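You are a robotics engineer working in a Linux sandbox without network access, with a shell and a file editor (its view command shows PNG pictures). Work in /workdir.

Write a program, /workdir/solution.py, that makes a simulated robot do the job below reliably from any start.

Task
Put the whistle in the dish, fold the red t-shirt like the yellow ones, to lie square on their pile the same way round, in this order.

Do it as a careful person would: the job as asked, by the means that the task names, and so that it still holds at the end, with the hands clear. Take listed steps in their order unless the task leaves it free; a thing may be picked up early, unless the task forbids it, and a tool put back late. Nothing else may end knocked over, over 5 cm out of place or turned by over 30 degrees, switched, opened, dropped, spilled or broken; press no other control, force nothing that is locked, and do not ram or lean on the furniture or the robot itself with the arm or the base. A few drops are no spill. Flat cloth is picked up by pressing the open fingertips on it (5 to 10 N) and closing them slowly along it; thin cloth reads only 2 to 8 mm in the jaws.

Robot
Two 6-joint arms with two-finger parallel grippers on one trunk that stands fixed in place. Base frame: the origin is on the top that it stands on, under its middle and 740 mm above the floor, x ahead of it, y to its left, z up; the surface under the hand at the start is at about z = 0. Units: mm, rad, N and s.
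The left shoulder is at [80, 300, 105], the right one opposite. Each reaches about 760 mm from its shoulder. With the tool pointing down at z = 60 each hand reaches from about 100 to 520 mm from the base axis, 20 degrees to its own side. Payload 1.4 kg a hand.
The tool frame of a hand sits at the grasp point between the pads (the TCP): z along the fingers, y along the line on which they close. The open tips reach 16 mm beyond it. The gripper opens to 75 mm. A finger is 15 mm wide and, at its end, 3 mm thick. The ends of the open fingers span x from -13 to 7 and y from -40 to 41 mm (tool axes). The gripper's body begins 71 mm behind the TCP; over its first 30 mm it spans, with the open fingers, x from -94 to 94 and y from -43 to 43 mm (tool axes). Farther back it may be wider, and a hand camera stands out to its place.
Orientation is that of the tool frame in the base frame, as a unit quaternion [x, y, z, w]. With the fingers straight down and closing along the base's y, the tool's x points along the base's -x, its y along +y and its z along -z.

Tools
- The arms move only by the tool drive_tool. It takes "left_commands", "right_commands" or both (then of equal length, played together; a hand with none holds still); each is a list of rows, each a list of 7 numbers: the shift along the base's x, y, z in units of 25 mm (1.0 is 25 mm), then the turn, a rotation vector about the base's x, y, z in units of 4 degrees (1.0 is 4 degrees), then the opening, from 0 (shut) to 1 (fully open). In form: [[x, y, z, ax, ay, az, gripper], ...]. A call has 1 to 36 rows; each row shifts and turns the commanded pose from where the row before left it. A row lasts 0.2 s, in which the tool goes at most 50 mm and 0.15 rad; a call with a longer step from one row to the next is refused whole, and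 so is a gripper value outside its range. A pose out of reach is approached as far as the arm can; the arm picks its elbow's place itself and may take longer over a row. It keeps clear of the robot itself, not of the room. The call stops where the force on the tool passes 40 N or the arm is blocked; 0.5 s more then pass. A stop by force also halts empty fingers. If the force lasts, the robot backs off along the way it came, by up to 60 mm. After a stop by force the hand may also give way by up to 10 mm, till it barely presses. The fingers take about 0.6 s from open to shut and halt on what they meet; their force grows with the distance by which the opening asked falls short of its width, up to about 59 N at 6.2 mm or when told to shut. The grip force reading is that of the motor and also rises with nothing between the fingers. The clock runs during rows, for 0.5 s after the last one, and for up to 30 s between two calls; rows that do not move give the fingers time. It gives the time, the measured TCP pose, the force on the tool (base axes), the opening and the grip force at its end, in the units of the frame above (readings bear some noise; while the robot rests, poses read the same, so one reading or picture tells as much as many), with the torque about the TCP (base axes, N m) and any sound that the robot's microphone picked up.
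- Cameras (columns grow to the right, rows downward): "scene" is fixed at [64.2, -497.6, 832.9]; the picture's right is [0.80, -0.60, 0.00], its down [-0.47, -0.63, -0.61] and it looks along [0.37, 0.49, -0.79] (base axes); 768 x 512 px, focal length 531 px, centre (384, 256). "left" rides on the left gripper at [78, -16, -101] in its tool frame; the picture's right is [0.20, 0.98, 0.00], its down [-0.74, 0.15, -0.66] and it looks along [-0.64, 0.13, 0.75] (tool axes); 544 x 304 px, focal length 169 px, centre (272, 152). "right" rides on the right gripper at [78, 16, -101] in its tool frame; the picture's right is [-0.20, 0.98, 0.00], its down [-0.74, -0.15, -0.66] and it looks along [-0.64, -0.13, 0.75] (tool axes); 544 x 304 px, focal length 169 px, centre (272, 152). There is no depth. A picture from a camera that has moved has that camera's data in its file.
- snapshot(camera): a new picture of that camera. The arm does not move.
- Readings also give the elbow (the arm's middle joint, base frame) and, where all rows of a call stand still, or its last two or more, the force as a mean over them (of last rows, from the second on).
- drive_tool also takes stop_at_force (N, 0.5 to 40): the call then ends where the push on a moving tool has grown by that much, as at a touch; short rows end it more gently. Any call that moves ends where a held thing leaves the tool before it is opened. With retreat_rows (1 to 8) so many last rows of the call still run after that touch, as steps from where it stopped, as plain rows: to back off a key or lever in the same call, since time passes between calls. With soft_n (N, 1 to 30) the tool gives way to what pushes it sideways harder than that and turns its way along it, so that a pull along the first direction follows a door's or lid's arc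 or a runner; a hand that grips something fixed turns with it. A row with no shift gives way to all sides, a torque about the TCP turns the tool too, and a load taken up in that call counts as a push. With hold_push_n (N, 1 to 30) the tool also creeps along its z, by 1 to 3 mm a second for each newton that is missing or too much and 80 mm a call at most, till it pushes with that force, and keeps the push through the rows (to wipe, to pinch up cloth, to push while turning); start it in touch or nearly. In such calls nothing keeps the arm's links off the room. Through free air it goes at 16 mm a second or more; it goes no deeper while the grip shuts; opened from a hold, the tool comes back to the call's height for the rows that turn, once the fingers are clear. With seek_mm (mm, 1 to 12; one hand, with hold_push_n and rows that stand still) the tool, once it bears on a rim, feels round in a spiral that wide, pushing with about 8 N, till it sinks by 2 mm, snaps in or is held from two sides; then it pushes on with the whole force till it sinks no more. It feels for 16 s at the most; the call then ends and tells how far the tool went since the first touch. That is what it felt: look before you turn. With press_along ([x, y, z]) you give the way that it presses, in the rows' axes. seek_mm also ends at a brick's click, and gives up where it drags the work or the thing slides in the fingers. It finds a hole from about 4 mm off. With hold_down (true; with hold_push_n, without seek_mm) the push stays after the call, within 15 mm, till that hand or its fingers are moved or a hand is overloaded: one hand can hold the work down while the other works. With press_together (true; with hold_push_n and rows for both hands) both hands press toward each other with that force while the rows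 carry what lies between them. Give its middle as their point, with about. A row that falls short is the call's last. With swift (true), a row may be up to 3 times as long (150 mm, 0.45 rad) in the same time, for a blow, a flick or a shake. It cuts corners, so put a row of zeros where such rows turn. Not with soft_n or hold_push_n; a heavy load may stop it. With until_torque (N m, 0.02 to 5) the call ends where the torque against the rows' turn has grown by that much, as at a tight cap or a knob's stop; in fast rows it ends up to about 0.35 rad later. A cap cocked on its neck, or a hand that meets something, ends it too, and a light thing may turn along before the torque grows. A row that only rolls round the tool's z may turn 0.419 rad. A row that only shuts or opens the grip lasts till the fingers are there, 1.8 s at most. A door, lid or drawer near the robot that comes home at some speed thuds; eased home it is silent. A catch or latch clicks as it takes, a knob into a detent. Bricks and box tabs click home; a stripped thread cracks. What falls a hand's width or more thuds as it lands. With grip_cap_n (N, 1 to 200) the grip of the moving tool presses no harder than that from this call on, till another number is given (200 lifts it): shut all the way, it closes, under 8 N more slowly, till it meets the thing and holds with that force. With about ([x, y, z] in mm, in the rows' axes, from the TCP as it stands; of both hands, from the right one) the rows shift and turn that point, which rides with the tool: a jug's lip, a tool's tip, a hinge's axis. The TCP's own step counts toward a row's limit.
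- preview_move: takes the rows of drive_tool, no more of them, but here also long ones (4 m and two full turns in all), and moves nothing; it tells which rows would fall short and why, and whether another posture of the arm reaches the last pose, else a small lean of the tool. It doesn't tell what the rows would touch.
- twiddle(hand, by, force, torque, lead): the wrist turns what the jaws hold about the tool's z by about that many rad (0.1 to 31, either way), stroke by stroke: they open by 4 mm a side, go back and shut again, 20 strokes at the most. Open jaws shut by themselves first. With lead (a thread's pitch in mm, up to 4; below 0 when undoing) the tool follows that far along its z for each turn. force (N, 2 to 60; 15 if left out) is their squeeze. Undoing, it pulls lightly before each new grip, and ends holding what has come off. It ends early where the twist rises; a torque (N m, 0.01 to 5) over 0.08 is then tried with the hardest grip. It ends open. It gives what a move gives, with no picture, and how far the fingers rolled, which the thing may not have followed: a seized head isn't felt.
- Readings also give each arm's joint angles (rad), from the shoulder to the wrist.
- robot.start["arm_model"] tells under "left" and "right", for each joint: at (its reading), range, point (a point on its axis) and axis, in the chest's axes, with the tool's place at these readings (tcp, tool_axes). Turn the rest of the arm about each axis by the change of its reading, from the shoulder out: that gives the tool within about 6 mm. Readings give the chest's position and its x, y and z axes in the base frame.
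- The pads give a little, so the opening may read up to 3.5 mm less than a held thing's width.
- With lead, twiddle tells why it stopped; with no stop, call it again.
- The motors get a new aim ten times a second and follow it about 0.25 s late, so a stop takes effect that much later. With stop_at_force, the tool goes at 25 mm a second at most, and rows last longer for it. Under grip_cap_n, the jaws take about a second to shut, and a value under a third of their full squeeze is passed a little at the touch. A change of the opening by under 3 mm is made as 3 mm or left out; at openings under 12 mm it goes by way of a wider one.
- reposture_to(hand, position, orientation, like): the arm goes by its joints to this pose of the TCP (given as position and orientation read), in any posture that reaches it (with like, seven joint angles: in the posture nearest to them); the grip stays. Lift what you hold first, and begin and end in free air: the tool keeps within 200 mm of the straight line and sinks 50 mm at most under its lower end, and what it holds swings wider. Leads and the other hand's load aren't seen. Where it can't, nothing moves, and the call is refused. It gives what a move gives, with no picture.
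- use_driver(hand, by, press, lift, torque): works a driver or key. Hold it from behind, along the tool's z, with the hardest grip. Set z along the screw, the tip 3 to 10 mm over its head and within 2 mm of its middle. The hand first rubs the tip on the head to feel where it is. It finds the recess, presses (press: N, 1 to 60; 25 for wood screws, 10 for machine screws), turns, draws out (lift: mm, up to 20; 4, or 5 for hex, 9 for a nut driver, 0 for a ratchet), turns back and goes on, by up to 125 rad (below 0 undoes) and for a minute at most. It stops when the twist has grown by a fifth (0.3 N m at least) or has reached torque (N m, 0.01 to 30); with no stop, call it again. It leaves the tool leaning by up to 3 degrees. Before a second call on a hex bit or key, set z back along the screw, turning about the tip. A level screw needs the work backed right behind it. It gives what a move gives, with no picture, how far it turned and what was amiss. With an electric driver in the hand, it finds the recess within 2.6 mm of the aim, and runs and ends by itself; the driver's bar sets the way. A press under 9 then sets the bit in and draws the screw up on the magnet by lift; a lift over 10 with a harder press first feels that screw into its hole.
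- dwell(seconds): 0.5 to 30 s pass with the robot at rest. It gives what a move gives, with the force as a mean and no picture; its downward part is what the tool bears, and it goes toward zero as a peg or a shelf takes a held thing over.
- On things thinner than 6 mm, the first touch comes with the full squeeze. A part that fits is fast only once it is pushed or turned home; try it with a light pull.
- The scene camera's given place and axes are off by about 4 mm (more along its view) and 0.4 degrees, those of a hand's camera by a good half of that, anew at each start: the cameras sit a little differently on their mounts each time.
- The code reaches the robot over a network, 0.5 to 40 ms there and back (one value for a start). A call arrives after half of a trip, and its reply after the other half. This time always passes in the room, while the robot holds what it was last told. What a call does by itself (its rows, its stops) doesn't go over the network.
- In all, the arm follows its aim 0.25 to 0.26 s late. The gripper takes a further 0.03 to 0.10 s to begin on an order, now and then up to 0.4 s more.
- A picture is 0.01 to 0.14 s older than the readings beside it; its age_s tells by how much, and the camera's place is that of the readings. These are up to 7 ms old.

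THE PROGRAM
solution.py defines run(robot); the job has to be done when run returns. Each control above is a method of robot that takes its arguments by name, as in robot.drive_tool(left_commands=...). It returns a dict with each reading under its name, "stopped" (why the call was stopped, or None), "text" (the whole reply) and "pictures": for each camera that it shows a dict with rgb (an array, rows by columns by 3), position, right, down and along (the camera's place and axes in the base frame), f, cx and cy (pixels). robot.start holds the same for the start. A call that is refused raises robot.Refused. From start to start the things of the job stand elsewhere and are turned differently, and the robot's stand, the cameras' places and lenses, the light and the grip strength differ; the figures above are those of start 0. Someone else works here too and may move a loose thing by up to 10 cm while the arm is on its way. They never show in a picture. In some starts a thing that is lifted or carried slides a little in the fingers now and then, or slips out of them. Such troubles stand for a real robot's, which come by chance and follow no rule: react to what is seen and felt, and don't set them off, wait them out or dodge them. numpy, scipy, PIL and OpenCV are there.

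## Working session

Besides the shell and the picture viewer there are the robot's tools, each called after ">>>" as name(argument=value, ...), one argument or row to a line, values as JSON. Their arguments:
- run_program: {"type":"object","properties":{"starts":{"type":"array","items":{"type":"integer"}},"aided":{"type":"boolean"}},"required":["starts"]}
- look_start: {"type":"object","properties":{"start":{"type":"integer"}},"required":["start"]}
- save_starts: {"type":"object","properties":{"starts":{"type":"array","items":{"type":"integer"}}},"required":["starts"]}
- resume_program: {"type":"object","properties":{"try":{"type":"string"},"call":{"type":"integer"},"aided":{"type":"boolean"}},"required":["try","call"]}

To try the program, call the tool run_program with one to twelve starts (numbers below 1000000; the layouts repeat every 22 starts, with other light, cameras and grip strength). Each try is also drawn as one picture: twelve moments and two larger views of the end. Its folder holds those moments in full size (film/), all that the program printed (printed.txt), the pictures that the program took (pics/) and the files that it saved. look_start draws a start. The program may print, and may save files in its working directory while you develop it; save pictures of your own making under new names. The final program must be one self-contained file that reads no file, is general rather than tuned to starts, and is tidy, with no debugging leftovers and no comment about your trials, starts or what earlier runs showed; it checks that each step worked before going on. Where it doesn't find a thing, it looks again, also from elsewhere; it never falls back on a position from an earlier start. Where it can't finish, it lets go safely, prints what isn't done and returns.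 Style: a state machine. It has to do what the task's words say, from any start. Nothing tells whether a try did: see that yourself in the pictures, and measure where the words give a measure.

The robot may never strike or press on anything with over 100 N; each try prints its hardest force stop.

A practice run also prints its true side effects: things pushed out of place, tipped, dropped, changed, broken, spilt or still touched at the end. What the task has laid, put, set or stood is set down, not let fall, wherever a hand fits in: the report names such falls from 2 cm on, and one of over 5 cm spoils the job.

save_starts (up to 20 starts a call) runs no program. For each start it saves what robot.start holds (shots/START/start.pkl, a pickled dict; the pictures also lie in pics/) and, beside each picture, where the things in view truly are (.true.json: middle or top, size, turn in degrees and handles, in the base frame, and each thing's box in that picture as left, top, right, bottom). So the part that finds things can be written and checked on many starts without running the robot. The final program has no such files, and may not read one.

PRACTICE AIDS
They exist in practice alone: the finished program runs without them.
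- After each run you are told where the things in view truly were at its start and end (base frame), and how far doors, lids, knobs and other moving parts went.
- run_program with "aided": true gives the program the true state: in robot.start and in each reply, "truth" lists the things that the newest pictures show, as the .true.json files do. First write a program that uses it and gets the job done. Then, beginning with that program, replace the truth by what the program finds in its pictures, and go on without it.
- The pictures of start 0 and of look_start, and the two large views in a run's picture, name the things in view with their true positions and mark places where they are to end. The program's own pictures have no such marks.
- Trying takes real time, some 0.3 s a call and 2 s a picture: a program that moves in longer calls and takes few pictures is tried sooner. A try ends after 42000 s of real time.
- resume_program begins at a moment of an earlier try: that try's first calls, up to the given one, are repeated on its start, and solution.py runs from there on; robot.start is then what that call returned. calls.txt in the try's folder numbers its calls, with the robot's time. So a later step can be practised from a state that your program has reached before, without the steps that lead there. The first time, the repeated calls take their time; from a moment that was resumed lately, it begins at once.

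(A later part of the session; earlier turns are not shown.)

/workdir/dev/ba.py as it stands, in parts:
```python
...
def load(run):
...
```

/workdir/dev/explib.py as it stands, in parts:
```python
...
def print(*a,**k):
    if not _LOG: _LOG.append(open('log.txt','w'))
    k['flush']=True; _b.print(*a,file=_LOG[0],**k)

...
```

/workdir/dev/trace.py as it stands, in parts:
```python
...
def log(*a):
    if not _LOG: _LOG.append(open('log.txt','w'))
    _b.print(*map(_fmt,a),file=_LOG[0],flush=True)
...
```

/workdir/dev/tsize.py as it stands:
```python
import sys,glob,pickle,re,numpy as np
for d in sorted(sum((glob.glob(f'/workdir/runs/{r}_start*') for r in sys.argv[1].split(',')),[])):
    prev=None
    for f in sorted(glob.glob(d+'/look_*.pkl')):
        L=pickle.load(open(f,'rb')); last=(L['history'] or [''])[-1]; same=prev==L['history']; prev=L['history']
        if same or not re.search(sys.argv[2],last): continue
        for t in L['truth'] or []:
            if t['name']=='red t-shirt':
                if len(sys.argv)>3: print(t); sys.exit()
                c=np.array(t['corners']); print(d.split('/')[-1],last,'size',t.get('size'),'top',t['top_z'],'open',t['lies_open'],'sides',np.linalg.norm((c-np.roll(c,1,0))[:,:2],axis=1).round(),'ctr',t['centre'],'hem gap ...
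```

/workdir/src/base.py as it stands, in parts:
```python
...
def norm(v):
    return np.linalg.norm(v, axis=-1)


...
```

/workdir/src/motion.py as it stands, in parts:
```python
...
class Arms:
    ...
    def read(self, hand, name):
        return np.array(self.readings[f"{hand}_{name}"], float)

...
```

View /workdir/dev/m0.png

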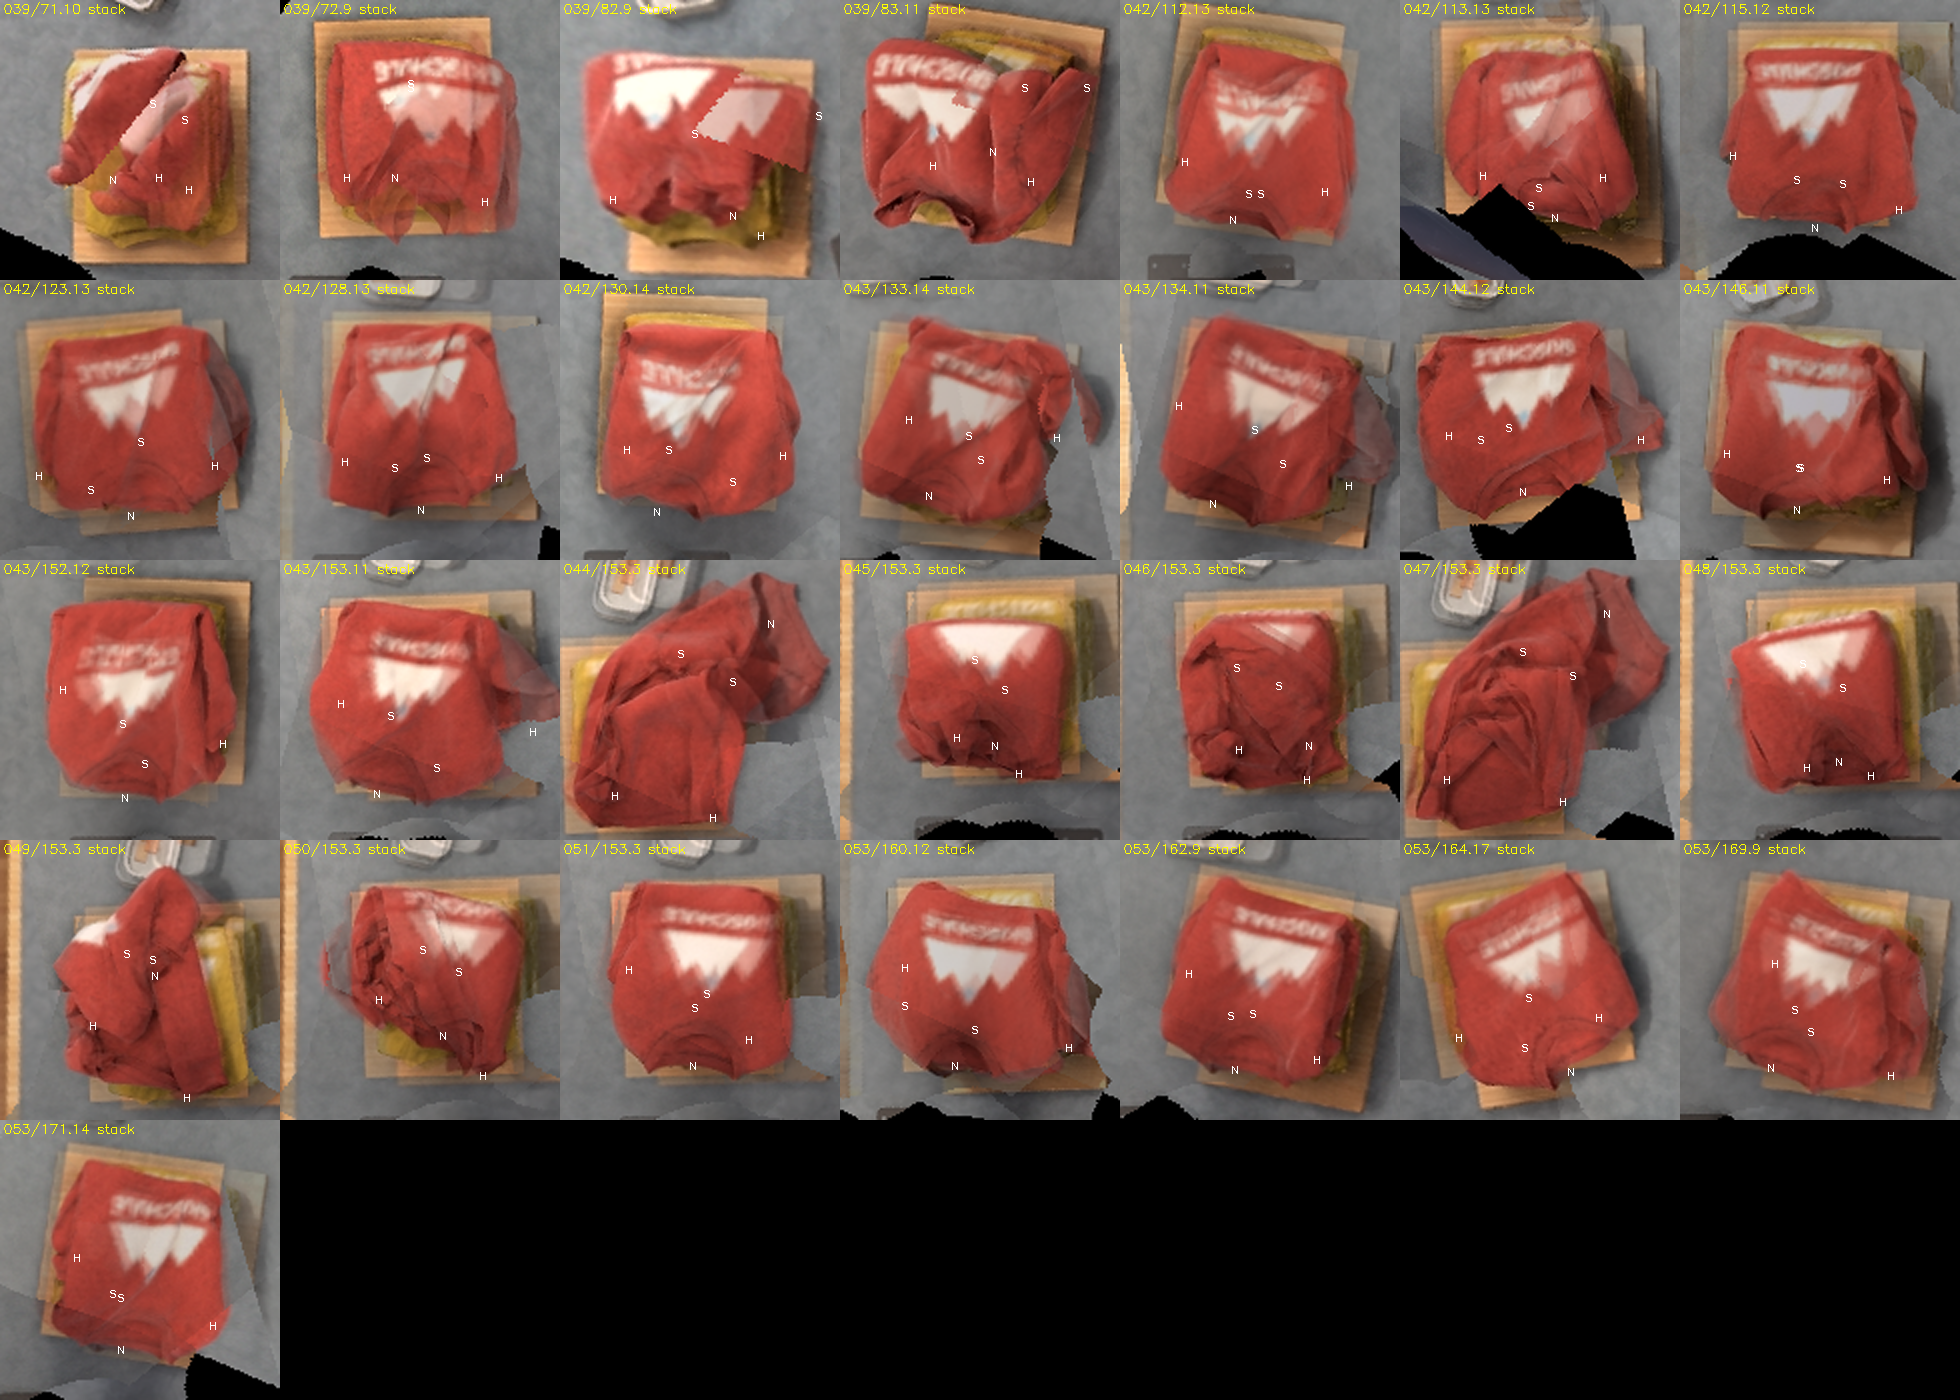

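```bash
cd /workdir && d=$(ls -d runs/042_* | head -1); sed -n '/def fold_second_side/,/def check_pile/p' $d/solution.py; grep -n "FOLD_U =" $d/solution.py;  sed -n '/def take/,/def check_hold/p' $d/solution.py; python3 dev/tsize.py 042,043 'stack'; python3 dev/tsize.py 042,054 'half'; for s in 112 115 123 128 130; do echo == $s;  sed -n '/STATE stack/,/STATE check/p' runs/042_start$s/log.txt | grep -E '^\[[0-9]+\] (w|snap.*scene)|TROUBLE|^stack|^   ' | cut -c1-200 | tail -24; done | head -70
```

```text
    def fold_second_side(self):
        edge, across, collar = self.first_fold()
        width = np.clip(2 * collar, 178, 188) + 10
        spots = pair(self.hem_corner(), Spot.pinch(self.fit.place(vec(205, -300, 0)), bearing(across), 0.4))
        goals = {h: mirrored(s.point, edge + width * across, across) + 15 * UP for h, s in spots.items()}
        goals["left"] -= 10 * across
        self.turn_over(spots, goals)
        return self.did("second side")

    def end_spots(self, box):
        """Spots at the left end of the folded shirt: the far corner for the left hand, the near one for the right."""
        along, across = heading(box.yaw), heading(box.yaw - np.pi / 2)
        reach, spots = self.cloth.points @ along, {}
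        for hand, side, slant in (("left", across, -0.1), ("right", -across, 0.9)):
            offset = self.cloth.points @ side
            end = reach[np.abs(offset - box.centre @ side - box.half[1] + 30) < 8].max()
            edge = offset[np.abs(reach - end + 30) < 12].max()
            spots[hand] = Spot.edge((edge - 22) * side + (end - 24) * along, box.yaw + np.pi + slant, 0.3, 0.42)
        return spots

    def fold_in_half(self):
        """Draw the strip to the left by its hem, into the reach of both hands, and lay the hem on the shoulders."""
        box = self.cloth.box(np.pi / 2)
        along, spots = heading(box.yaw), self.end_spots(box)
        fold = box.centre + (PACKET_LENGTH - box.half[0]) * along
        drag = along * max(min(self.left_limit() - 25, 35) - fold[1], 0)
        self.turn_over(spots, {h: mirrored(s.point, fold, along) + drag + 20 * UP for h, s in spots.items()}, drag)
        return self.did("half")

    def stack(self):
        """Lift the folded shirt by its fold, set its collar on the pile's near edge and lay it away from the robot."""
        arms, box = self.arms, self.cloth.box(np.pi / 2)
        along, spots = heading(box.yaw), self.end_spots(box)
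        start, half = (spots["left"].point + spots["right"].point) / 2, (spots["left"].point - spots["right"].point) / 2
        hang = box.local(start)[0] + box.half[0]
        pile = self.pile = self.search(find_pile, self.table(), self.look(1))
        out, swing = heading(pile.yaw), wrap(pile.yaw + np.pi - box.yaw)
        upright = pile.centre - (box.half[0] + 10) * out + (pile.top + hang + 5) * UP
        end = pile.centre + (hang - box.half[0]) * out + (pile.top + 16) * UP

        def stop(grasps, centre, swung, flipped):
            arm = turn(swing * swung * UP) @ (half + (mirrored(half, 0, along) - half) * flipped)
            return self.stop(pair(centre + arm, centre - arm),
                             {h: g.azimuth + swing * swung + g.flip(along) * flipped for h, g in grasps.items()},
                             dict.fromkeys(HANDS, np.cross(UP, out) * max(flipped - 0.5, 0)))

        def route(grasps):
            top, over = start - 0.6 * hang * along + (hang + 85) * UP, upright + 25 * (UP + out)
            places = [(start + (top - start) * vec(s * s, s * s, s), 0, s / 2) for s in (0.2, 0.45, 0.7, 1)]
            places += [(top + (over - top) * vec(s * s, s, s), min(1.25 * s, 1), 0.5) for s in (0.2, 0.4, 0.6, 0.8, 1)]
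            places += [(upright + (end - upright) * s + 11 * np.sin(np.pi * s) * (UP + out), 1, 0.5 + s / 2)
                       for s in np.linspace(0, 1, 6)]
            return self.plan.track({h: g.pose for h, g in grasps.items()}, [stop(grasps, *place) for place in places])

        later = dict.fromkeys(HANDS, (end, swing))
        self.rehearse(route(self.plan_grasps(spots, later)[0])[-1])
        grasps, cost = self.plan_grasps(spots, later)
        self.grasp(grasps)
        stops = route(grasps)
        log("stack", [s.point.round() for s in spots.values()], hang, pile, end, cost, self.plan.risk(stops))
        poses([{h: g.pose for h, g in grasps.items()}] + stops)
        self.lift(stops[:10], (35, 0.2))
        peek(self)
        arms.move(*stops[10:], pace=(28, 0.2), by_joints=True)
        arms.check_hold(HANDS)
        arms.arrive(stops[-1])
        peek(self)
        arms.release(HANDS)
        self.did("stack")
        return "check_pile"

    def check_pile(self):
    def take(self, grasps, push=6):
        """Set the fingertips down and close them along the table."""
        down = {h: g.pose for h, g in grasps.items()}
        rows = self.path({h: p._replace(position=p.position + 22 * UP) for h, p in down.items()}, pace=(25, 0.14))
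        self.play(rows + self.path(down, rows[-1], pace=(8.1, 0.14)), slack=50)
        slides = 5 if any(norm(g.slide) > 5 for g in grasps.values()) else 0
        shares = [(0, 0)] * 7 + [(k / slides, 0) for k in range(1, slides + 1)] + [(1, k / 4) for k in (1, 2, 3, 4, 4)]
        self.play([{h: Pose(down[h].position + slid * g.slide + shut * (g.follow + g.pose.axes[:, 0]),
                            down[h].axes, g.pose.grip * (1 - shut)) for h, g in grasps.items()}
                   for slid, shut in shares], slack=70, hold_push_n=push, press_along=[0, 0, -1], grip_cap_n=200)
        self.settle(grasps, 12.0)
        self.check_hold(grasps)

    def check_hold(self, hands):
042_start112 stack size None top 92.0 open 0.3 sides [193. 199. 156. 222.] ctr [305.0, 278.0, 64.0] hem gap 180.0
042_start113 stack size None top 97.0 open 0.29 sides [208. 182. 170. 163.] ctr [244.0, 124.0, 66.0] hem gap 151.0
042_start115 stack size None top 93.0 open 0.32 sides [201. 194. 179. 193.] ctr [286.0, 267.0, 62.0] hem gap 219.0
042_start123 stack size None top 91.0 open 0.34 sides [205. 190. 194. 195.] ctr [313.0, 173.0, 59.0] hem gap 224.0
042_start128 stack size None top 93.0 open 0.33 sides [208. 236. 169. 171.] ctr [311.0, 257.0, 63.0] hem gap 192.0
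042_start130 stack size None top 91.0 open 0.36 sides [233. 197. 186. 222.] ctr [316.0, 281.0, 61.0] hem gap 195.0
043_start133 stack size None top 97.0 open 0.34 sides [200. 187. 203. 216.] ctr [315.0, 201.0, 61.0] hem gap 193.0
043_start134 stack size None top 92.0 open 0.34 sides [202. 178. 189. 204.] ctr [319.0, 258.0, 62.0] hem gap 241.0
043_start144 stack size None top 93.0 open 0.35 sides [159. 267. 159. 217.] ctr [321.0, 215.0, 58.0] hem gap 243.0
043_start146 stack size None top 90.0 open 0.31 sides [220. 170. 193. 194.] ctr [307.0, 203.0, 64.0] hem gap 205.0
043_start152 stack size None top 86.0 open 0.35 sides [228. 190. 213. 187.] ctr [335.0, 287.0, 59.0] hem gap 220.0
043_start153 stack size None top 91.0 open 0.38 sides [207. 195. 186. 231.] ctr [306.0, 287.0, 57.0] hem gap 243.0
042_start111 half size None top 45.0 open 0.3 sides [200. 179. 196. 198.] ctr [269.0, -82.0, 12.0] hem gap 125.0
042_start112 half size None top 55.0 open 0.29 sides [199. 137. 243. 182.] ctr [256.0, -70.0, 14.0] hem gap 136.0
042_start113 half size None top 48.0 open 0.27 sides [200. 180. 171. 177.] ctr [231.0, -151.0, 15.0] hem gap 117.0
042_start115 half size None top 40.0 open 0.29 sides [191. 180. 188. 183.] ctr [258.0, -80.0, 13.0] hem gap 83.0
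042_start117 half size None top 41.0 open 0.3 sides [180. 178. 223. 185.] ctr [290.0, -88.0, 13.0] hem gap 150.0
042_start120 half size None top 47.0 open 0.28 sides [218. 135. 235. 179.] ctr [253.0, -173.0, 14.0] hem gap 84.0
042_start123 half size None top 45.0 open 0.3 sides [198. 156. 213. 192.] ctr [247.0, -93.0, 13.0] hem gap 119.0
042_start128 half size None top 46.0 open 0.29 sides [198. 137. 243. 179.] ctr [245.0, -79.0, 14.0] hem gap 75.0
042_start130 half size None top 43.0 open 0.3 sides [218. 143. 240. 186.] ctr [261.0, -75.0, 13.0] hem gap 99.0
042_start131 half size None top 47.0 open 0.29 sides [194. 173. 195. 191.] ctr [257.0, -68.0, 13.0] hem gap 136.0
054_start176 half size None top 39.0 open 0.32 sides [210. 187. 181. 202.] ctr [239.0, -69.0, 12.0] hem gap 134.0
054_start177 half size None top 39.0 open 0.27 sides [183. 188. 189. 184.] ctr [253.0, -70.0, 13.0] hem gap 121.0
054_start178 half size None top 41.0 open 0.31 sides [190. 203. 185. 201.] ctr [238.0, -82.0, 13.0] hem gap 100.0
054_start181 half size None top 46.0 open 0.27 sides [183. 181. 190. 183.] ctr [239.0, -54.0, 13.0] hem gap 85.0
054_start183 half size None top 37.0 open 0.29 sides [182. 193. 194. 196.] ctr [249.0, -55.0, 12.0] hem gap 123.0
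054_start189 half size None top 43.0 open 0.28 sides [193. 170. 200. 193.] ctr [253.0, -73.0, 12.0] hem gap 121.0
054_start190 half size None top 45.0 open 0.3 sides [189. 201. 158. 213.] ctr [222.0, -64.0, 13.0] hem gap 167.0
054_start192 half size None top 40.0 open 0.25 sides [183. 170. 197. 171.] ctr [235.0, -65.0, 14.0] hem gap 77.0
054_start194 half size None top 45.0 open 0.26 sides [188. 171. 197. 184.] ctr [248.0, -63.0, 13.0] hem gap 99.0
054_start197 half size None top 43.0 open 0.27 sides [181. 184. 198. 185.] ctr [249.0, -56.0, 13.0] hem gap 109.0
== 112
      l [331,8,13] z[-0.20,-0.40,-0.90] y[0.10,0.90,-0.40] r [159,29,7] z[0.10,-0.10,-1] y[-0.90,0.50,-0.10]
      l [330,-15,56] z[-0.10,-0.30,-0.90] y[0.10,0.90,-0.40] r [173,12,56] z[0.40,0,-0.90] y[-0.90,0.40,-0.30]
      l [329,-33,125] z[-0.10,-0.50,-0.90] y[0,0.90,-0.50] r [172,-7,125] z[0.50,0.20,-0.80] y[-0.70,0.60,-0.30]
      l [327,-67,195] z[0.20,-0.50,-0.80] y[0.10,0.90,-0.50] r [174,-43,195] z[0.70,0.40,-0.60] y[-0.40,0.90,0.10]
      l [323,-126,279] z[0.30,-0.70,-0.60] y[0.20,0.70,-0.70] r [173,-108,279] z[0.50,0.50,-0.70] y[-0.20,0.90,0.50]
      l [317,-20,278] z[0.30,-0.60,-0.70] y[-0.20,0.70,-0.70] r [173,-55,278] z[0.40,0.50,-0.80] y[-0.40,0.80,0.30]
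      l [298,82,277] z[0.40,-0.40,-0.80] y[-0.50,0.60,-0.60] r [180,1,277] z[0.20,0.70,-0.70] y[-0.70,0.60,0.40]
      l [267,178,276] z[0.40,-0.40,-0.80] y[-0.80,0.40,-0.50] r [192,63,276] z[0,0.70,-0.70] y[-0.80,0.40,0.40]
      l [228,265,275] z[0.70,-0,-0.70] y[-0.70,0.20,-0.70] r [207,134,275] z[-0.10,0.80,-0.60] y[-0.90,0.10,0.30]
      l [213,345,274] z[0.60,0.30,-0.80] y[-0.80,0.30,-0.50] r [191,213,274] z[-0.20,0.80,-0.50] y[-0.90,0,0.50]
      l [188,348,249] z[0.50,0.30,-0.80] y[-0.70,0.60,-0.30] r [166,217,249] z[-0.20,0.80,-0.60] y[-0.90,0,0.40]
      l [235,343,219] z[0.40,0.10,-0.90] y[-0.80,0.50,-0.30] r [213,210,219] z[-0.20,0.80,-0.60] y[-0.90,0.20,0.40]
      l [278,338,186] z[0.20,-0,-1] y[-1,0.10,-0.20] r [259,204,186] z[-0,0.70,-0.70] y[-0.60,0.50,0.60]
      l [318,334,150] z[0.10,-0.10,-1] y[-1,0.10,-0.10] r [300,199,150] z[-0.10,0.70,-0.70] y[-0.40,0.60,0.60]
      l [354,329,109] z[-0.10,-0.10,-1] y[-1,0.20,0] r [337,194,109] z[-0,0.60,-0.80] y[-0.30,0.70,0.60]
      l [388,325,66] z[-0.20,-0.10,-1] y[-1,0.20,0.10] r [371,189,66] z[-0.10,0.70,-0.70] y[-0.10,0.70,0.70]
[219] w4102 t347.9 | l [331, -5, 58] F[0, -1, -1] w6.5 g31 | r [168, 8, 65] F[1, 4, 0] w2.8 g8 
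[220] w4222 t355.0 | l [184, 343, 271] F[0, 1, 1] w6.2 g29 | r [172, 203, 264] F[-1, -3, -1] w2.8 g8 
[221] snap 88 scene {own_corners:[[203,207,62],[239,399,119],[206,294,88],[184,315,80]] neck:[191,328,51] lies_open:0.12 top_z:277}
[224] w4286 t358.7 | l [390, 323, 91] F[-2, -1, 0] w6.2 g30 | r [372, 183, 88] F[-5, -4, 0] w2.8 g8 
[225] w4303 t359.6 | l [393, 325, 87] F[0, -1, 1] w6.2 g29 | r [373, 182, 79] F[1, 3, 3] w2.8 g8 
[226] w4318 t360.3 | l [392, 325, 81] F[2, 2, 2] w6.2 g30 | r [372, 181, 79] F[2, 3, 3] w2.8 g8 
[227] snap 91 scene {own_corners:[[227,195,51],[265,370,54],[226,276,54],[225,289,71]] neck:[191,311,51] lies_open:0.29 top_z:92}
[230] w4356 t362.6 | l [390, 328, 157] F[0, 0, -1] w22.3 g0 | r [378, 153, 139] F[3, 3, 0] w22.9 g0 
== 115
stack [[343,-3,0],[191,21,0]] 197 <296,271 0d 215x185> [382,271,66] 0.51 0.07
      l [339,5,13] z[-0.20,-0.40,-0.90] y[0.20,0.90,-0.40] r [176,17,7] z[0.20,0,-1] y[-0.80,0.60,-0.10]
      l [333,-18,56] z[-0.10,-0.30,-0.90] y[0.20,0.90,-0.40] r [189,3,56] z[0.50,0.20,-0.80] y[-0.80,0.50,-0.40]
      l [330,-37,127] z[0.10,-0.30,-0.90] y[0.20,0.90,-0.30] r [184,-14,127] z[0.60,0.60,-0.60] y[-0.50,0.80,0.30]
      l [325,-71,197] z[0.20,-0.50,-0.80] y[0.20,0.90,-0.50] r [178,-46,197] z[0.50,0.60,-0.60] y[-0.40,0.80,0.50]
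      l [316,-130,282] z[0.30,-0.70,-0.60] y[0.30,0.70,-0.70] r [167,-101,282] z[0.60,0.60,-0.60] y[-0.20,0.70,0.60]
      l [313,-21,281] z[0.30,-0.60,-0.70] y[-0.20,0.70,-0.70] r [168,-59,281] z[0.40,0.60,-0.60] y[-0.40,0.80,0.40]
      l [292,83,280] z[0.30,-0.60,-0.70] y[-0.20,0.70,-0.70] r [178,-13,280] z[0.30,0.60,-0.70] y[-0.70,0.70,0.30]
      l [257,179,279] z[0.40,-0.60,-0.70] y[-0.50,0.50,-0.70] r [195,42,279] z[0.20,0.70,-0.70] y[-0.90,0.40,0.10]
      l [211,261,278] z[0.80,-0.10,-0.60] y[-0.60,0.30,-0.70] r [213,110,278] z[0.20,0.70,-0.70] y[-1,0.10,-0.20]
      l [195,337,277] z[0.70,0.30,-0.60] y[-0.70,0.50,-0.50] r [196,185,277] z[0.10,0.80,-0.60] y[-1,0.10,-0.10]
      l [187,337,252] z[0.60,0.30,-0.70] y[-0.70,0.40,-0.50] r [171,184,252] z[0.10,0.70,-0.70] y[-1,0.10,-0.10]
      l [217,337,221] z[0.50,0.10,-0.80] y[-0.80,0,-0.50] r [219,183,221] z[0.10,0.70,-0.70] y[-0.80,0.50,0.30]
      l [263,338,188] z[0.30,-0.10,-0.90] y[-0.90,-0.10,-0.30] r [264,181,188] z[0.10,0.60,-0.80] y[-0.70,0.60,0.40]
      l [305,339,151] z[0.10,-0.10,-1] y[-1,-0,-0.10] r [305,180,151] z[0.10,0.60,-0.80] y[-0.60,0.70,0.40]
      l [342,339,110] z[-0.10,-0.10,-1] y[-1,-0.10,0.10] r [343,179,110] z[0.20,0.50,-0.80] y[-0.40,0.80,0.40]
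      l [377,339,66] z[-0.20,-0.10,-1] y[-1,-0.10,0.20] r [377,179,66] z[0.10,0.50,-0.80] y[-0.30,0.80,0.50]
[234] w3591 t344.1 | l [336, -13, 59] F[1, 0, -2] w4.8 g58 | r [182, -6, 66] F[0, 2, -1] w2.4 g10 
[235] w3749 t350.9 | l [176, 332, 270] F[-1, 1, 0] w4.1 g58 | r [171, 169, 267] F[0, -3, -3] w2.4 g9 
[236] snap 105 scene {own_corners:[[182,172,48],[224,377,72],[182,327,83],[173,263,95]] neck:[145,300,45] lies_open:0.14 top_z:269}
[239] w3843 t354.6 | l [376, 341, 90] F[-3, -1, -2] w3.7 g58 | r [371, 169, 87] F[-3, -3, -1] w2.4 g10 
[240] w3867 t355.6 | l [380, 341, 83] F[-2, -1, 0] w3.7 g58 | r [374, 171, 79] F[-2, -1, -1] w2.4 g10 
[241] snap 108 scene {own_corners:[[193,178,40],[259,385,14],[231,304,53],[225,248,55]] neck:[171,283,46] lies_open:0.32 top_z:90}
[244] w3916 t357.8 | l [385, 347, 160] F[-1, -2, -1] w22.8 g0 | r [374, 155, 149] F[-1, -1, 0] w22.4 g0 
== 123
stack [[345,-30,0],[188,-12,0]] 205 <315,172 2d 213x196> [404,175,66] 0.76 0.02
      l [340,-7,13] z[-0.10,-0.40,-0.90] y[0.30,0.90,-0.40] r [157,10,7] z[0.20,0.10,-1] y[-0.90,0.50,-0.10]
      l [333,-30,58] z[-0.10,-0.30,-0.90] y[0.30,0.90,-0.40] r [172,-2,58] z[0.40,0.20,-0.90] y[-0.90,0.40,-0.30]
      l [331,-50,130] z[-0.10,-0.50,-0.90] y[0.20,0.90,-0.50] r [170,-23,130] z[0.50,0.30,-0.80] y[-0.80,0.60,-0.20]
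      l [326,-86,203] z[0.20,-0.50,-0.80] y[0.20,0.90,-0.50] r [170,-62,203] z[0.50,0.50,-0.60] y[-0.70,0.70,0]
      l [318,-147,290] z[0.30,-0.70,-0.60] y[0.20,0.70,-0.70] r [167,-131,290] z[0.60,0.50,-0.60] y[-0.50,0.80,0.20]
      l [314,-50,289] z[0.30,-0.60,-0.70] y[-0.20,0.70,-0.70] r [168,-102,289] z[0.40,0.50,-0.70] y[-0.40,0.80,0.30]
      l [291,43,288] z[0.40,-0.50,-0.80] y[-0.60,0.60,-0.60] r [180,-68,288] z[0.30,0.50,-0.80] y[-0.70,0.70,0.10]
      l [255,126,287] z[0.40,-0.40,-0.80] y[-0.80,0.30,-0.50] r [200,-24,287] z[0.20,0.60,-0.80] y[-0.90,0.40,0]
      l [212,194,286] z[0.60,-0.20,-0.70] y[-0.70,0.20,-0.70] r [222,34,286] z[0.20,0.60,-0.80] y[-1,0.10,-0.20]
      l [198,257,285] z[0.70,-0,-0.70] y[-0.70,0.40,-0.60] r [207,98,285] z[0.20,0.60,-0.80] y[-1,0,-0.20]
      l [188,256,260] z[0.70,-0.10,-0.70] y[-0.30,0.80,-0.50] r [181,98,260] z[0.10,0.50,-0.80] y[-1,0,-0.10]
      l [224,257,227] z[0.50,-0.10,-0.90] y[-0.80,0.30,-0.50] r [230,101,227] z[0.20,0.50,-0.90] y[-1,0.20,-0.10]
      l [274,258,193] z[0.20,-0.10,-1] y[-1,-0.10,-0.20] r [278,103,193] z[0.10,0.50,-0.90] y[-0.70,0.70,0.30]
      l [320,258,154] z[0.10,-0.10,-1] y[-1,-0.10,-0.10] r [322,105,154] z[0.10,0.50,-0.90] y[-0.50,0.80,0.40]
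      l [360,259,111] z[-0.10,-0.10,-1] y[-1,-0.20,0.10] r [361,107,111] z[0.10,0.50,-0.90] y[-0.40,0.80,0.40]
      l [397,260,66] z[-0.20,-0.10,-1] y[-1,-0.20,0.20] r [397,108,66] z[-0,0.50,-0.90] y[-0.10,0.90,0.50]
[223] w3730 t345.8 | l [332, -21, 67] F[-2, 2, -1] w3.0 g56 | r [165, -9, 69] F[1, 2, 1] w5.0 g56 
[224] w3886 t351.9 | l [176, 252, 274] F[0, 0, -1] w2.7 g55 | r [181, 96, 283] F[0, 0, 1] w4.6 g56 
```

```bash
cd /workdir && python3 dev/tsize.py 054 'second|half' | awk '{print $1,$2,$(NF)}' | tr '\n' ';' ; echo; for s in 181 194 189; do echo == $s;  sed -n '/STATE stack/,/STATE check/p' runs/054_start$s/log.txt | grep -vE '^      l|snap.*(left|right) $' | cut -c1-220 | head -24;  sed -n '/STATE stack/,/STATE check/p' runs/054_start$s/log.txt | grep -E '^      l' | sed -n '1p;10p;17p'; done; python3 - <<'E'
import json
s=json.load(open('/workdir/runs/054_start194/state_010.json'))
for t in s['truth']: print(t)
E
which gcc cc g++ clang tcc rustc; python3 -c "import numba" ; python3 -c "import mujoco"
```

```text
054_start176 second 95.0;054_start176 half 134.0;054_start177 second 36.0;054_start177 half 121.0;054_start178 second 73.0;054_start178 half 100.0;054_start181 second 44.0;054_start181 half 85.0;054_start183 second 80.0;054_start183 half 123.0;054_start185 second 109.0;054_start189 second 71.0;054_start189 half 121.0;054_start190 second 33.0;054_start190 half 167.0;054_start192 second 37.0;054_start192 half 77.0;054_start194 second 44.0;054_start194 half 99.0;054_start197 second 65.0;054_start197 half 109.0;
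== 181
STATE stack
[228] w2407 t303.1 | l [436, 333, 390] F[2, 0, 1] w22.8 g0 | r [354, -201, 331] F[0, 1, 0] w22.2 g0 
[229] snap 99 scene {own_corners:[[188,-159,20],[272,-156,7],[195,-81,13],[285,-36,6]] neck:[237,-171,2] lies_open:0.27 top_z:46}
[232] w2412 t306.7 | l [393, 335, 132] F[-1, 0, -1] w22.8 g0 | r [405, 171, 125] F[1, 0, 1] w22.2 g0 
  rehearse left 1 [7.01,-10.53,0]
  rehearse right 1 [10.05,1.73,-0]
[235] w2415 t308.9 | r [156, 48, 80] F[1, 0, 0] w56.2 g0 
[236] w2417 t310.4 | l [300, 34, 88] F[2, 0, 1] w55.8 g0 
  aim left [1,-0,0] [-0,-1,-4] wrong 0 2829
  aim right [-3,-5,0] [1,-0,-2] wrong 0 3647
[239] w2432 t312.5 | l [308, 37, 30] F[-1, 2, 1] w55.8 g0 | r [165, 42, 34] F[0, 0, 0] w56.3 g0 
[240] w2482 t315.4 | l [314, 13, 26] F[-1, 3, 5] w5.8 g35 | r [177, 23, 21] F[0, 3, 5] w2.4 g58 
stack [[317,7,0],[186,20,0]] 193 <304,251 0d 220x190> [399,249,70] 0.62 0.69
off hinge [[5,16],[24,15],[9,13],[18,7],[10,4],[12,3],[13,4],[14,7],[14,14],[12,8],[9,9],[11,7],[8,14],[4,15],[3,18],[9,30]]
PEEK 106
[241] snap 106 scene {own_corners:[[191,-162,20],[280,-156,7],[199,-85,14],[287,-42,6]] neck:[243,-174,2] lies_open:0.26 top_z:38}
[244] w2528 t317.5 | l [312, 10, 62] F[-1, 0, -1] w5.0 g58 | r [178, 18, 70] F[1, 1, 0] w2.3 g57 
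[245] w2601 t322.8 | l [203, 317, 317] F[1, -1, -2] w4.5 g58 | r [196, 164, 312] F[-1, 1, -1] w2.2 g58 
[246] w2613 t323.7 | l [200, 323, 312] F[1, -2, 1] w4.5 g58 | r [200, 169, 311] F[-1, 1, 0] w2.2 g58 
PEEK 109
[247] snap 109 scene {own_corners:[[224,143,99],[228,357,124],[228,270,138],[211,220,107]] neck:[169,294,86] lies_open:0.14 top_z:319}
[250] w2680 t327.5 | l [393, 324, 94] F[-3, -1, -1] w4.4 g58 | r [384, 167, 93] F[-1, 2, 1] w2.3 g58 
[251] w2704 t328.6 | l [397, 326, 88] F[-2, -2, 0] w4.4 g58 | r [391, 167, 76] F[-4, -1, 0] w2.3 g57 
[252] w2721 t329.4 | l [396, 328, 85] F[-2, -2, 1] w4.4 g58 | r [394, 168, 78] F[-2, 0, 0] w2.3 g58 
      l [301,31,12] z[-0.20,-0.40,-0.90] y[-0.40,0.90,-0.30] r [164,39,12] z[0.20,-0.20,-1] y[-0.60,0.80,-0.30]
      l [210,326,298] z[0.70,0.20,-0.70] y[-0.70,0.40,-0.60] r [204,182,298] z[0.20,0.80,-0.60] y[-1,0.10,-0.10]
      l [393,328,70] z[-0.10,-0.20,-1] y[-0.90,0.50,0] r [389,179,70] z[-0.30,0.80,-0.50] y[-0.60,0.30,0.70]
== 194
STATE stack
[180] w2119 t261.1 | l [434, 331, 396] F[-1, -2, -1] w23.0 g0 | r [358, -201, 326] F[2, -1, 3] w22.7 g0 
[181] snap 75 scene {own_corners:[[195,-157,16],[291,-180,6],[193,-94,14],[299,-51,5]] neck:[253,-178,2] lies_open:0.26 top_z:45}
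[184] w2125 t265.0 | l [399, 324, 125] F[0, 0, 0] w23.0 g0 | r [392, 176, 130] F[-3, -3, 0] w22.7 g0 
  rehearse left 1 [-3.10,0.30,0]
  rehearse right 1 [-9.65,-1.08,0]
[187] w2129 t267.6 | r [158, 20, 78] F[0, -1, 0] w55.6 g0 
[188] w2130 t269.2 | l [310, 23, 86] F[0, 0, 0] w55.9 g0 
  aim left [-1,3,-0] [2,-0,2] wrong 0 2892
  aim right [6,-0,0] [-0,-1,0] wrong 0 3664
[191] w2144 t271.4 | l [310, 24, 31] F[0, 0, 2] w55.9 g0 | r [168, 20, 31] F[0, 1, 1] w55.6 g0 
[192] w2196 t274.3 | l [313, 2, 26] F[-2, 3, 5] w5.7 g45 | r [183, 3, 25] F[0, 3, 8] w6.5 g42 
stack [[310,-2,0],[178,-2,0]] 183 <299,258 0d 215x188> [389,257,70] 0.73 0.21
off hinge [[11,18],[16,17],[8,7],[13,5],[2,7],[8,5],[13,3],[3,5],[19,12],[16,5],[13,7],[11,7],[7,14],[5,16],[4,23],[6,35]]
PEEK 82
[193] snap 82 scene {own_corners:[[195,-154,14],[293,-173,6],[194,-92,13],[299,-52,8]] neck:[255,-174,2] lies_open:0.24 top_z:44}
[196] w2237 t276.0 | l [318, -1, 62] F[-3, 1, 0] w5.7 g44 | r [180, -7, 65] F[1, 0, 0] w6.2 g41 
[197] w2340 t281.8 | l [204, 309, 300] F[1, -2, -2] w5.4 g44 | r [201, 171, 296] F[-1, -2, -3] w5.7 g39 
[198] w2355 t282.7 | l [197, 317, 298] F[0, -1, -2] w5.4 g43 | r [204, 180, 300] F[-1, -4, -5] w5.7 g39 
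PEEK 85
[199] snap 85 scene {own_corners:[[211,219,113],[228,364,114],[221,244,139],[221,297,171]] neck:[187,286,93] lies_open:0.10 top_z:313}
[202] w2433 t286.6 | l [400, 322, 91] F[-2, -1, -1] w5.4 g43 | r [389, 181, 93] F[1, 2, 1] w5.7 g38 
[203] w2454 t287.8 | l [401, 324, 86] F[2, -2, 0] w5.4 g43 | r [397, 179, 80] F[-6, -2, -1] w5.7 g38 
[204] w2470 t288.5 | l [398, 325, 84] F[3, -1, 1] w5.4 g42 | r [398, 180, 80] F[-1, 2, 0] w5.7 g38 
      l [306,21,10] z[-0.20,-0.30,-0.90] y[-0.30,0.90,-0.20] r [169,17,10] z[0.10,-0.10,-1] y[-0.60,0.80,-0.20]
      l [208,321,288] z[0.70,0.20,-0.60] y[-0.70,0.40,-0.60] r [206,189,288] z[0.20,0.80,-0.60] y[-1,0.10,-0.10]
      l [392,324,70] z[-0.10,-0.20,-1] y[-0.90,0.40,0] r [399,190,70] z[-0.10,0.80,-0.60] y[-0.70,0.40,0.60]
== 189
STATE stack
[212] w2621 t299.4 | l [435, 333, 393] F[0, 1, 2] w22.3 g0 | r [356, -201, 330] F[-1, 0, -2] w22.3 g0 
[213] snap 90 scene {own_corners:[[197,-178,10],[318,-182,16],[195,-83,15],[301,-66,5]] neck:[260,-187,2] lies_open:0.28 top_z:43}
[216] w2626 t303.4 | l [399, 262, 128] F[1, 0, 0] w22.3 g0 | r [404, 111, 124] F[-3, -1, -1] w22.3 g0 
  rehearse left 1 [-3.05,10.03,-0]
  rehearse right 1 [-2.69,-1.10,-0]
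[219] w2630 t305.5 | l [388, 203, 461] F[-1, 0, -1] w22.3 g0 
[220] w2631 t307.2 | r [173, 22, 90] F[0, 0, 1] w56.4 g0 
[221] w2633 t309.1 | l [305, 11, 88] F[-2, 1, 0] w56.4 g0 
  aim left [4,-6,0] [4,-1,-3] wrong 0 1910
  aim right [-3,7,0] [-2,-1,1] wrong 0 3872
[224] w2648 t311.0 | l [311, 6, 29] F[0, 0, 0] w56.4 g0 | r [169, 28, 28] F[0, 1, 1] w56.4 g0 
[225] w2702 t314.1 | l [317, -17, 28] F[-1, 2, 6] w6.8 g44 | r [186, 12, 24] F[-1, 3, 7] w6.8 g33 
stack [[323,-8,0],[191,-0,0]] 188 <306,192 3d 229x184> [399,197,70] 0.72 0.12
off hinge [[11,18],[18,16],[16,9],[14,4],[7,5],[7,3],[17,5],[27,4],[12,5],[36,5],[16,1],[12,5],[8,11],[3,6],[2,10],[10,21]]
PEEK 97
[226] snap 97 scene {own_corners:[[199,-175,9],[322,-178,17],[195,-82,15],[300,-69,9]] neck:[262,-186,2] lies_open:0.25 top_z:45}
[229] w2740 t315.8 | l [319, -15, 66] F[-3, 1, -1] w6.8 g42 | r [182, -4, 70] F[1, 2, 1] w6.8 g32 
[230] w2844 t321.7 | l [195, 240, 306] F[2, -1, 0] w6.5 g42 | r [199, 107, 305] F[-2, 0, -4] w6.5 g30 
[231] w2860 t322.6 | l [192, 248, 308] F[1, -2, 0] w6.5 g42 | r [202, 110, 309] F[-2, 3, -2] w6.5 g30 
[232] w2875 t323.6 | l [191, 254, 304] F[1, -3, 1] w6.5 g42 | r [207, 112, 299] F[-1, 5, 1] w6.5 g30 
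PEEK 100
[233] snap 100 scene {own_corners:[[222,129,90],[242,266,121],[203,173,154],[190,236,195]] neck:[193,221,83] lies_open:0.09 top_z:305}
[236] w3010 t327.9 | l [397, 248, 87] F[-2, -1, 0] w6.5 g41 | r [397, 120, 92] F[-5, -3, -1] w6.2 g28 
      l [310,0,10] z[-0,-0.30,-1] y[-0.40,0.90,-0.30] r [173,25,12] z[0.20,-0.10,-1] y[-0.60,0.80,-0.20]
      l [203,251,293] z[0.70,-0,-0.70] y[-0.60,0.30,-0.70] r [210,118,293] z[0.20,0.80,-0.60] y[-1,0.10,-0.20]
      l [398,255,70] z[0,-0,-1] y[-0.90,0.40,-0] r [404,130,70] z[-0.10,0.70,-0.70] y[-0.70,0.50,0.60]
{'name': 'whistle', 'centre': [518.0, 153.0, 11.0], 'size': [51.0, 18.0, 22.0], 'yaw': 118.0, 'tilt': 0, 'foot_top_z': [0.0, 22.0]}
{'name': 'dish', 'top': [495.0, 270.0, 4.0], 'size': [88.0, 58.0], 'yaw': -95.0}
{'name': 'red t-shirt', 'centre': [360.0, -314.0, 28.0], 'corners': [[287.0, -232.0, 9.0], [272.0, -384.0, 2.0], [459.0, -368.0, 11.0], [430.0, -246.0, 22.0]], 'top_z': 85.0, 'own_corners': [[355.0, -254.0, 36.0], [383.0, -303.0, 1.0], [358.0, -369.0, 1.0], [307.0, -220.0, 15.0]], 'lies_open': 0.2, 'neck': [300.0, -323.0, 2.0]}
{'name': 'folded yellow t-shirt', 'centre': [302.0, 257.0, 39.0], 'size': [189.0, 229.0, 21.0], 'yaw': 91.0, 'tilt': 0, 'foot_top_z': [29.0, 50.0]}
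{'name': 'dish', 'centre': [495.0, 270.0, 9.0], 'size': [100.0, 70.0, 18.0], 'yaw': -95.0, 'tilt': 0, 'foot_top_z': [0.0, 18.0]}
{'name': 'folded yellow t-shirt', 'centre': [299.0, 261.0, 18.0], 'size': [189.0, 229.0, 21.0], 'yaw': 90.0, 'tilt': 0, 'foot_top_z': [6.0, 30.0]}
{'name': 'laundry board', 'centre': [301.0, 259.0, 4.0], 'size': [220.0, 270.0, 8.0], 'yaw': 90.0, 'tilt': 0, 'foot_top_z': [0.0, 8.0]}which: no gcc in (/usr/local/sbin:/usr/local/bin:/usr/sbin:/usr/bin:/sbin:/bin)
which: no cc in (/usr/local/sbin:/usr/local/bin:/usr/sbin:/usr/bin:/sbin:/bin)
which: no g++ in (/usr/local/sbin:/usr/local/bin:/usr/sbin:/usr/bin:/sbin:/bin)
which: no clang in (/usr/local/sbin:/usr/local/bin:/usr/sbin:/usr/bin:/sbin:/bin)
which: no tcc in (/usr/local/sbin:/usr/local/bin:/usr/sbin:/usr/bin:/sbin:/bin)
which: no rustc in (/usr/local/sbin:/usr/local/bin:/usr/sbin:/usr/bin:/sbin:/bin)
Traceback (most recent call last):
  File "<string>", line 1, in <module>
    import numba
ModuleNotFoundError: No module named 'numba'
```

```bash
cd /workdir && python3 -c "import mujoco; print(mujoco.__version__)"; cat > dev/halfs.py <<'E'
"""halfs.py RUN [starts]: hem corners and hands in the half fold"""
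import sys,glob,json,re,numpy as np
from scipy.spatial.transform import Rotation as R
def f(p): return '%4.0f %4.0f %3.0f'%tuple(p)
for d in sorted(glob.glob(f'/workdir/runs/{sys.argv[1]}_start*')):
    if sys.argv[2:] and d.split('start')[-1] not in sys.argv[2:]: continue
    txt=open(d+'/log.txt').read()
    if 'STATE fold_in_half' not in txt: continue
    pre,part=txt.split('STATE fold_in_half')[:2]
    n0=re.findall(r'snap (\d+) scene',pre)[-1]; p=part.split('STATE')
    n1=re.findall(r'snap (\d+) scene',p[1])[:1]
    print(d[-3:],re.findall(r'squared (<.*?>)',pre)[-1],re.findall(r'\nturn (.*?\})',p[0]))
    for j,n in enumerate([n0]+re.findall(r'PEEK (\d+)',p[0])+n1):
        st=json.load(open(f'{d}/state_{int(n):03d}.json')); s=[t for t in st['truth'] if t['name']=='red t-shirt'][0]
        tips=[np.array(st[h+'_position'])+16*R.from_quat(st[h+'_orientation']).as_matrix()[:,2] for h in ('left','right')]
        H=sorted(s['own_corners'][:2],key=lambda p:-p[0])
        hands='l %s w%.1f r %s w%.1f sep %3.0f'%(f(tips[0]),st['left_gripper_width'],f(tips[1]),st['right_gripper_width'],np.linalg.norm(tips[0]-tips[1])) if tips[0][2]<250 else ''
        print('  ',j,'Hl',f(H[0]),'Hr',f(H[1]),'gap %3.0f'%(H[0][0]-H[1][0]),'N',f(s['neck']),hands or [c[:2] for c in s['corners']])
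E
python3 dev/halfs.py 054
```

```text
3.10.0
176 <244,-231 84d 427x189> ['[[332,-55,0],[193,-24,-0]] {left:[311,-411,20] right:[143,-395,20]}']
   0 Hl  334  -36  18 Hr  241  -16  18 gap  93 N  207 -446   2 [[151.0, -454.0], [307.0, -442.0], [345.0, -36.0], [174.0, -13.0]]
   1 Hl  375  179 124 Hr  236  206 107 gap 139 N  219 -190   2 l  367  188 108 w2.3 r  198  207 104 w1.8 sep 171
   2 Hl  322 -161  43 Hr  192 -161   5 gap 130 N  218 -190   2 l  332 -142  23 w2.3 r  155 -146  20 w1.8 sep 178
   3 Hl  321 -186  27 Hr  191 -161   5 gap 130 N  219 -189   2 [[148.0, -181.0], [335.0, -178.0], [352.0, 2.0], [152.0, 29.0]]
177 <228,-215 82d 436x188> ['[[316,-28,0],[184,-19,0]] {left:[286,-403,20] right:[120,-379,20]}']
   0 Hl  275  -13  18 Hr  241   -8   7 gap  34 N  223 -426   2 [[166.0, -432.0], [305.0, -424.0], [341.0, -8.0], [177.0, 1.0]]
   1 Hl  312  176 129 Hr  251  194 105 gap  61 N  253 -185   2 l  371  181 117 w1.5 r  201  215 110 w3.0 sep 173
   2 Hl  326 -163   7 Hr  199 -170  19 gap 127 N  255 -186   2 l  325 -164  23 w1.5 r  145 -122  21 w3.0 sep 185
   3 Hl  321 -162  18 Hr  201 -173  17 gap 120 N  254 -185   2 [[147.0, -156.0], [334.0, -179.0], [348.0, 9.0], [165.0, 26.0]]
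178 <229,-224 90d 423x180> ['[[291,-41,0],[151,-51,-0]] {left:[310,-395,20] right:[151,-396,20]}']
   0 Hl  268  -21  10 Hr  198   -3   3 gap  70 N  237 -424   2 [[164.0, -4.0], [181.0, -432.0], [324.0, -418.0], [311.0, -13.0]]
   1 Hl  278  189 125 Hr  188  187 116 gap  90 N  210 -162   2 l  305  194 111 w4.1 r  145  191 105 w3.4 sep 160
   2 Hl  322 -189  22 Hr  234 -212  13 gap  88 N  208 -165   2 l  344 -177  17 w4.1 r  188 -176  20 w3.2 sep 156
   3 Hl  329 -210   2 Hr  230 -220   9 gap  99 N  208 -166   2 [[131.0, -10.0], [180.0, -207.0], [365.0, -196.0], [321.0, 0.0]]
181 <239,-230 86d 425x176> ['[[314,-43,0],[184,-41,-0]] {left:[306,-407,20] right:[150,-397,20]}']
   0 Hl  264  -25  20 Hr  225   -5  16 gap  39 N  215 -439   2 [[145.0, -432.0], [290.0, -440.0], [323.0, -20.0], [156.0, -12.0]]
   1 Hl  285  196 123 Hr  215  207 119 gap  70 N  236 -171   2 l  336  200 110 w1.9 r  180  199 104 w2.3 sep 156
   2 Hl  276 -159   8 Hr  182 -154  24 gap  94 N  237 -171   2 l  324 -148  21 w1.8 r  165 -133  20 w2.2 sep 159
   3 Hl  272 -156   7 Hr  188 -159  20 gap  84 N  237 -171   2 [[143.0, -149.0], [324.0, -162.0], [341.0, 27.0], [158.0, 33.0]]
183 <239,-224 83d 429x189> ['[[331,-43,0],[192,-26,-0]] {left:[302,-407,20] right:[134,-387,20]}']
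   0 Hl  308  -13  14 Hr  229    0  17 gap  79 N  218 -427   2 [[161.0, -428.0], [308.0, -424.0], [346.0, -18.0], [175.0, 7.0]]
   1 Hl  359  201 127 Hr  225  209 111 gap 134 N  244 -176   2 l  374  197 109 w3.6 r  205  216 104 w2.1 sep 170
   2 Hl  305 -151  33 Hr  184 -149  12 gap 121 N  245 -175   2 l  328 -146  21 w3.4 r  160 -132  21 w2.1 sep 168
   3 Hl  304 -174  11 Hr  184 -149  12 gap 120 N  246 -174   2 [[142.0, -139.0], [333.0, -170.0], [349.0, 23.0], [154.0, 43.0]]
185 <240,-255 81d 423x191> ['[[346,-76,0],[194,-59,-0]] {left:[297,-437,20] right:[128,-410,20]}']
   0 Hl  352  -56  11 Hr  243  -53  12 gap 109 N  229 -467   2 [[155.0, -458.0], [280.0, -484.0], [355.0, -54.0], [173.0, -37.0]]
   1 Hl  383  119 116 Hr  248  126 105 gap 135 N  217 -242   2 l  389  131 108 w2.0 r  212  142 111 w6.7 sep 177
   2 Hl  287 -217  28 Hr  167 -220  42 gap 120 N  218 -243   2 l  303 -202  21 w2.0 r  124 -188  28 w6.7 sep 180
   3 Hl  275 -224  32 Hr  141 -264  15 gap 134 N  218 -242   2 [[104.0, -254.0], [268.0, -262.0], [321.0, -71.0], [137.0, -43.0]]
189 <245,-224 83d 430x187> ['[[334,-42,0],[198,-28,-0]] {left:[308,-407,20] right:[142,-388,20]}']
   0 Hl  321  -31  23 Hr  252  -23   7 gap  69 N  237 -437   2 [[154.0, -420.0], [285.0, -460.0], [359.0, -33.0], [180.0, -9.0]]
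   1 Hl  362  190 112 Hr  262  170 109 gap 100 N  258 -188   2 l  372  181 100 w3.4 r  217  194 108 w3.4 sep 156
   2 Hl  307 -166  13 Hr  190 -176  24 gap 117 N  258 -188   2 l  320 -173  16 w3.4 r  162 -139  20 w3.4 sep 161
   3 Hl  318 -182  16 Hr  197 -178  10 gap 121 N  260 -187   2 [[164.0, -179.0], [334.0, -186.0], [354.0, 13.0], [161.0, 14.0]]
190 <235,-211 90d 424x171> ['[[296,-21,0],[174,-19,-0]] {left:[310,-383,20] right:[160,-383,20]}']
   0 Hl  235  -12  17 Hr  204   -2  10 gap  31 N  228 -419   2 [[159.0, 4.0], [150.0, -406.0], [306.0, -422.0], [312.0, 1.0]]
   1 Hl  246  198 105 Hr  182  208  96 gap  64 N  218 -189   2 l  306  198 111 w1.0 r  155  211 104 w3.1 sep 152
   2 Hl  311 -141   1 Hr  150 -155   7 gap 161 N  218 -189   2 l  296 -160  19 w1.0 r  148 -151  19 w3.1 sep 148
   3 Hl  317 -134   2 Hr  151 -154  10 gap 166 N  218 -189   2 [[131.0, 24.0], [138.0, -177.0], [295.0, -191.0], [320.0, 21.0]]
192 <230,-229 86d 434x166> ['[[299,-41,0],[181,-31,-0]] {left:[289,-411,20] right:[143,-399,20]}']
   0 Hl  263  -28  21 Hr  228  -18  15 gap  35 N  226 -438   2 [[170.0, -445.0], [295.0, -441.0], [315.0, -21.0], [166.0, -16.0]]
   1 Hl  285  196 116 Hr  232  209 112 gap  53 N  234 -180   2 l  329  192 107 w3.4 r  190  202 104 w2.2 sep 139
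   2 Hl  261 -170   7 Hr  180 -163  15 gap  81 N  234 -180   2 l  299 -158  20 w3.4 r  159 -144  19 w2.2 sep 140
   3 Hl  258 -169   5 Hr  181 -164  12 gap  77 N  235 -179   2 [[139.0, -149.0], [306.0, -180.0], [328.0, 16.0], [158.0, 33.0]]
194 <238,-218 86d 426x173> ['[[311,-36,0],[183,-31,-0]] {left:[303,-396,20] right:[151,-386,20]}']
   0 Hl  279  -11  21 Hr  237  -17  11 gap  42 N  231 -427   2 [[175.0, -429.0], [301.0, -430.0], [325.0, -10.0], [172.0, -6.0]]
   1 Hl  301  187 133 Hr  235  178 115 gap  66 N  253 -178   2 l  344  183 112 w3.2 r  187  198 107 w2.7 sep 158
   2 Hl  296 -174  23 Hr  195 -157  17 gap 101 N  253 -178   2 l  329 -149  18 w1.9 r  172 -134  20 w2.7 sep 158
   3 Hl  291 -180   6 Hr  195 -157  16 gap  96 N  253 -178   2 [[161.0, -160.0], [332.0, -172.0], [345.0, 25.0], [161.0, 28.0]]
197 <240,-237 85d 419x180> ['[[319,-61,0],[186,-46,-0]] {left:[305,-413,20] right:[145,-399,20]}']
   0 Hl  291  -30  16 Hr  227  -20   8 gap  64 N  229 -444   2 [[174.0, -449.0], [275.0, -462.0], [330.0, -27.0], [170.0, -18.0]]
   1 Hl  334  191 129 Hr  230  205 111 gap 104 N  249 -175   2 l  358  185 108 w4.2 r  206  199 105 w3.0 sep 153
   2 Hl  296 -147  33 Hr  190 -135  31 gap 106 N  249 -175   2 l  319 -147  17 w3.0 r  169 -131  22 w3.0 sep 151
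   3 Hl  293 -172  13 Hr  186 -151  23 gap 107 N  249 -174   2 [[141.0, -140.0], [322.0, -172.0], [348.0, 24.0], [164.0, 40.0]]
```

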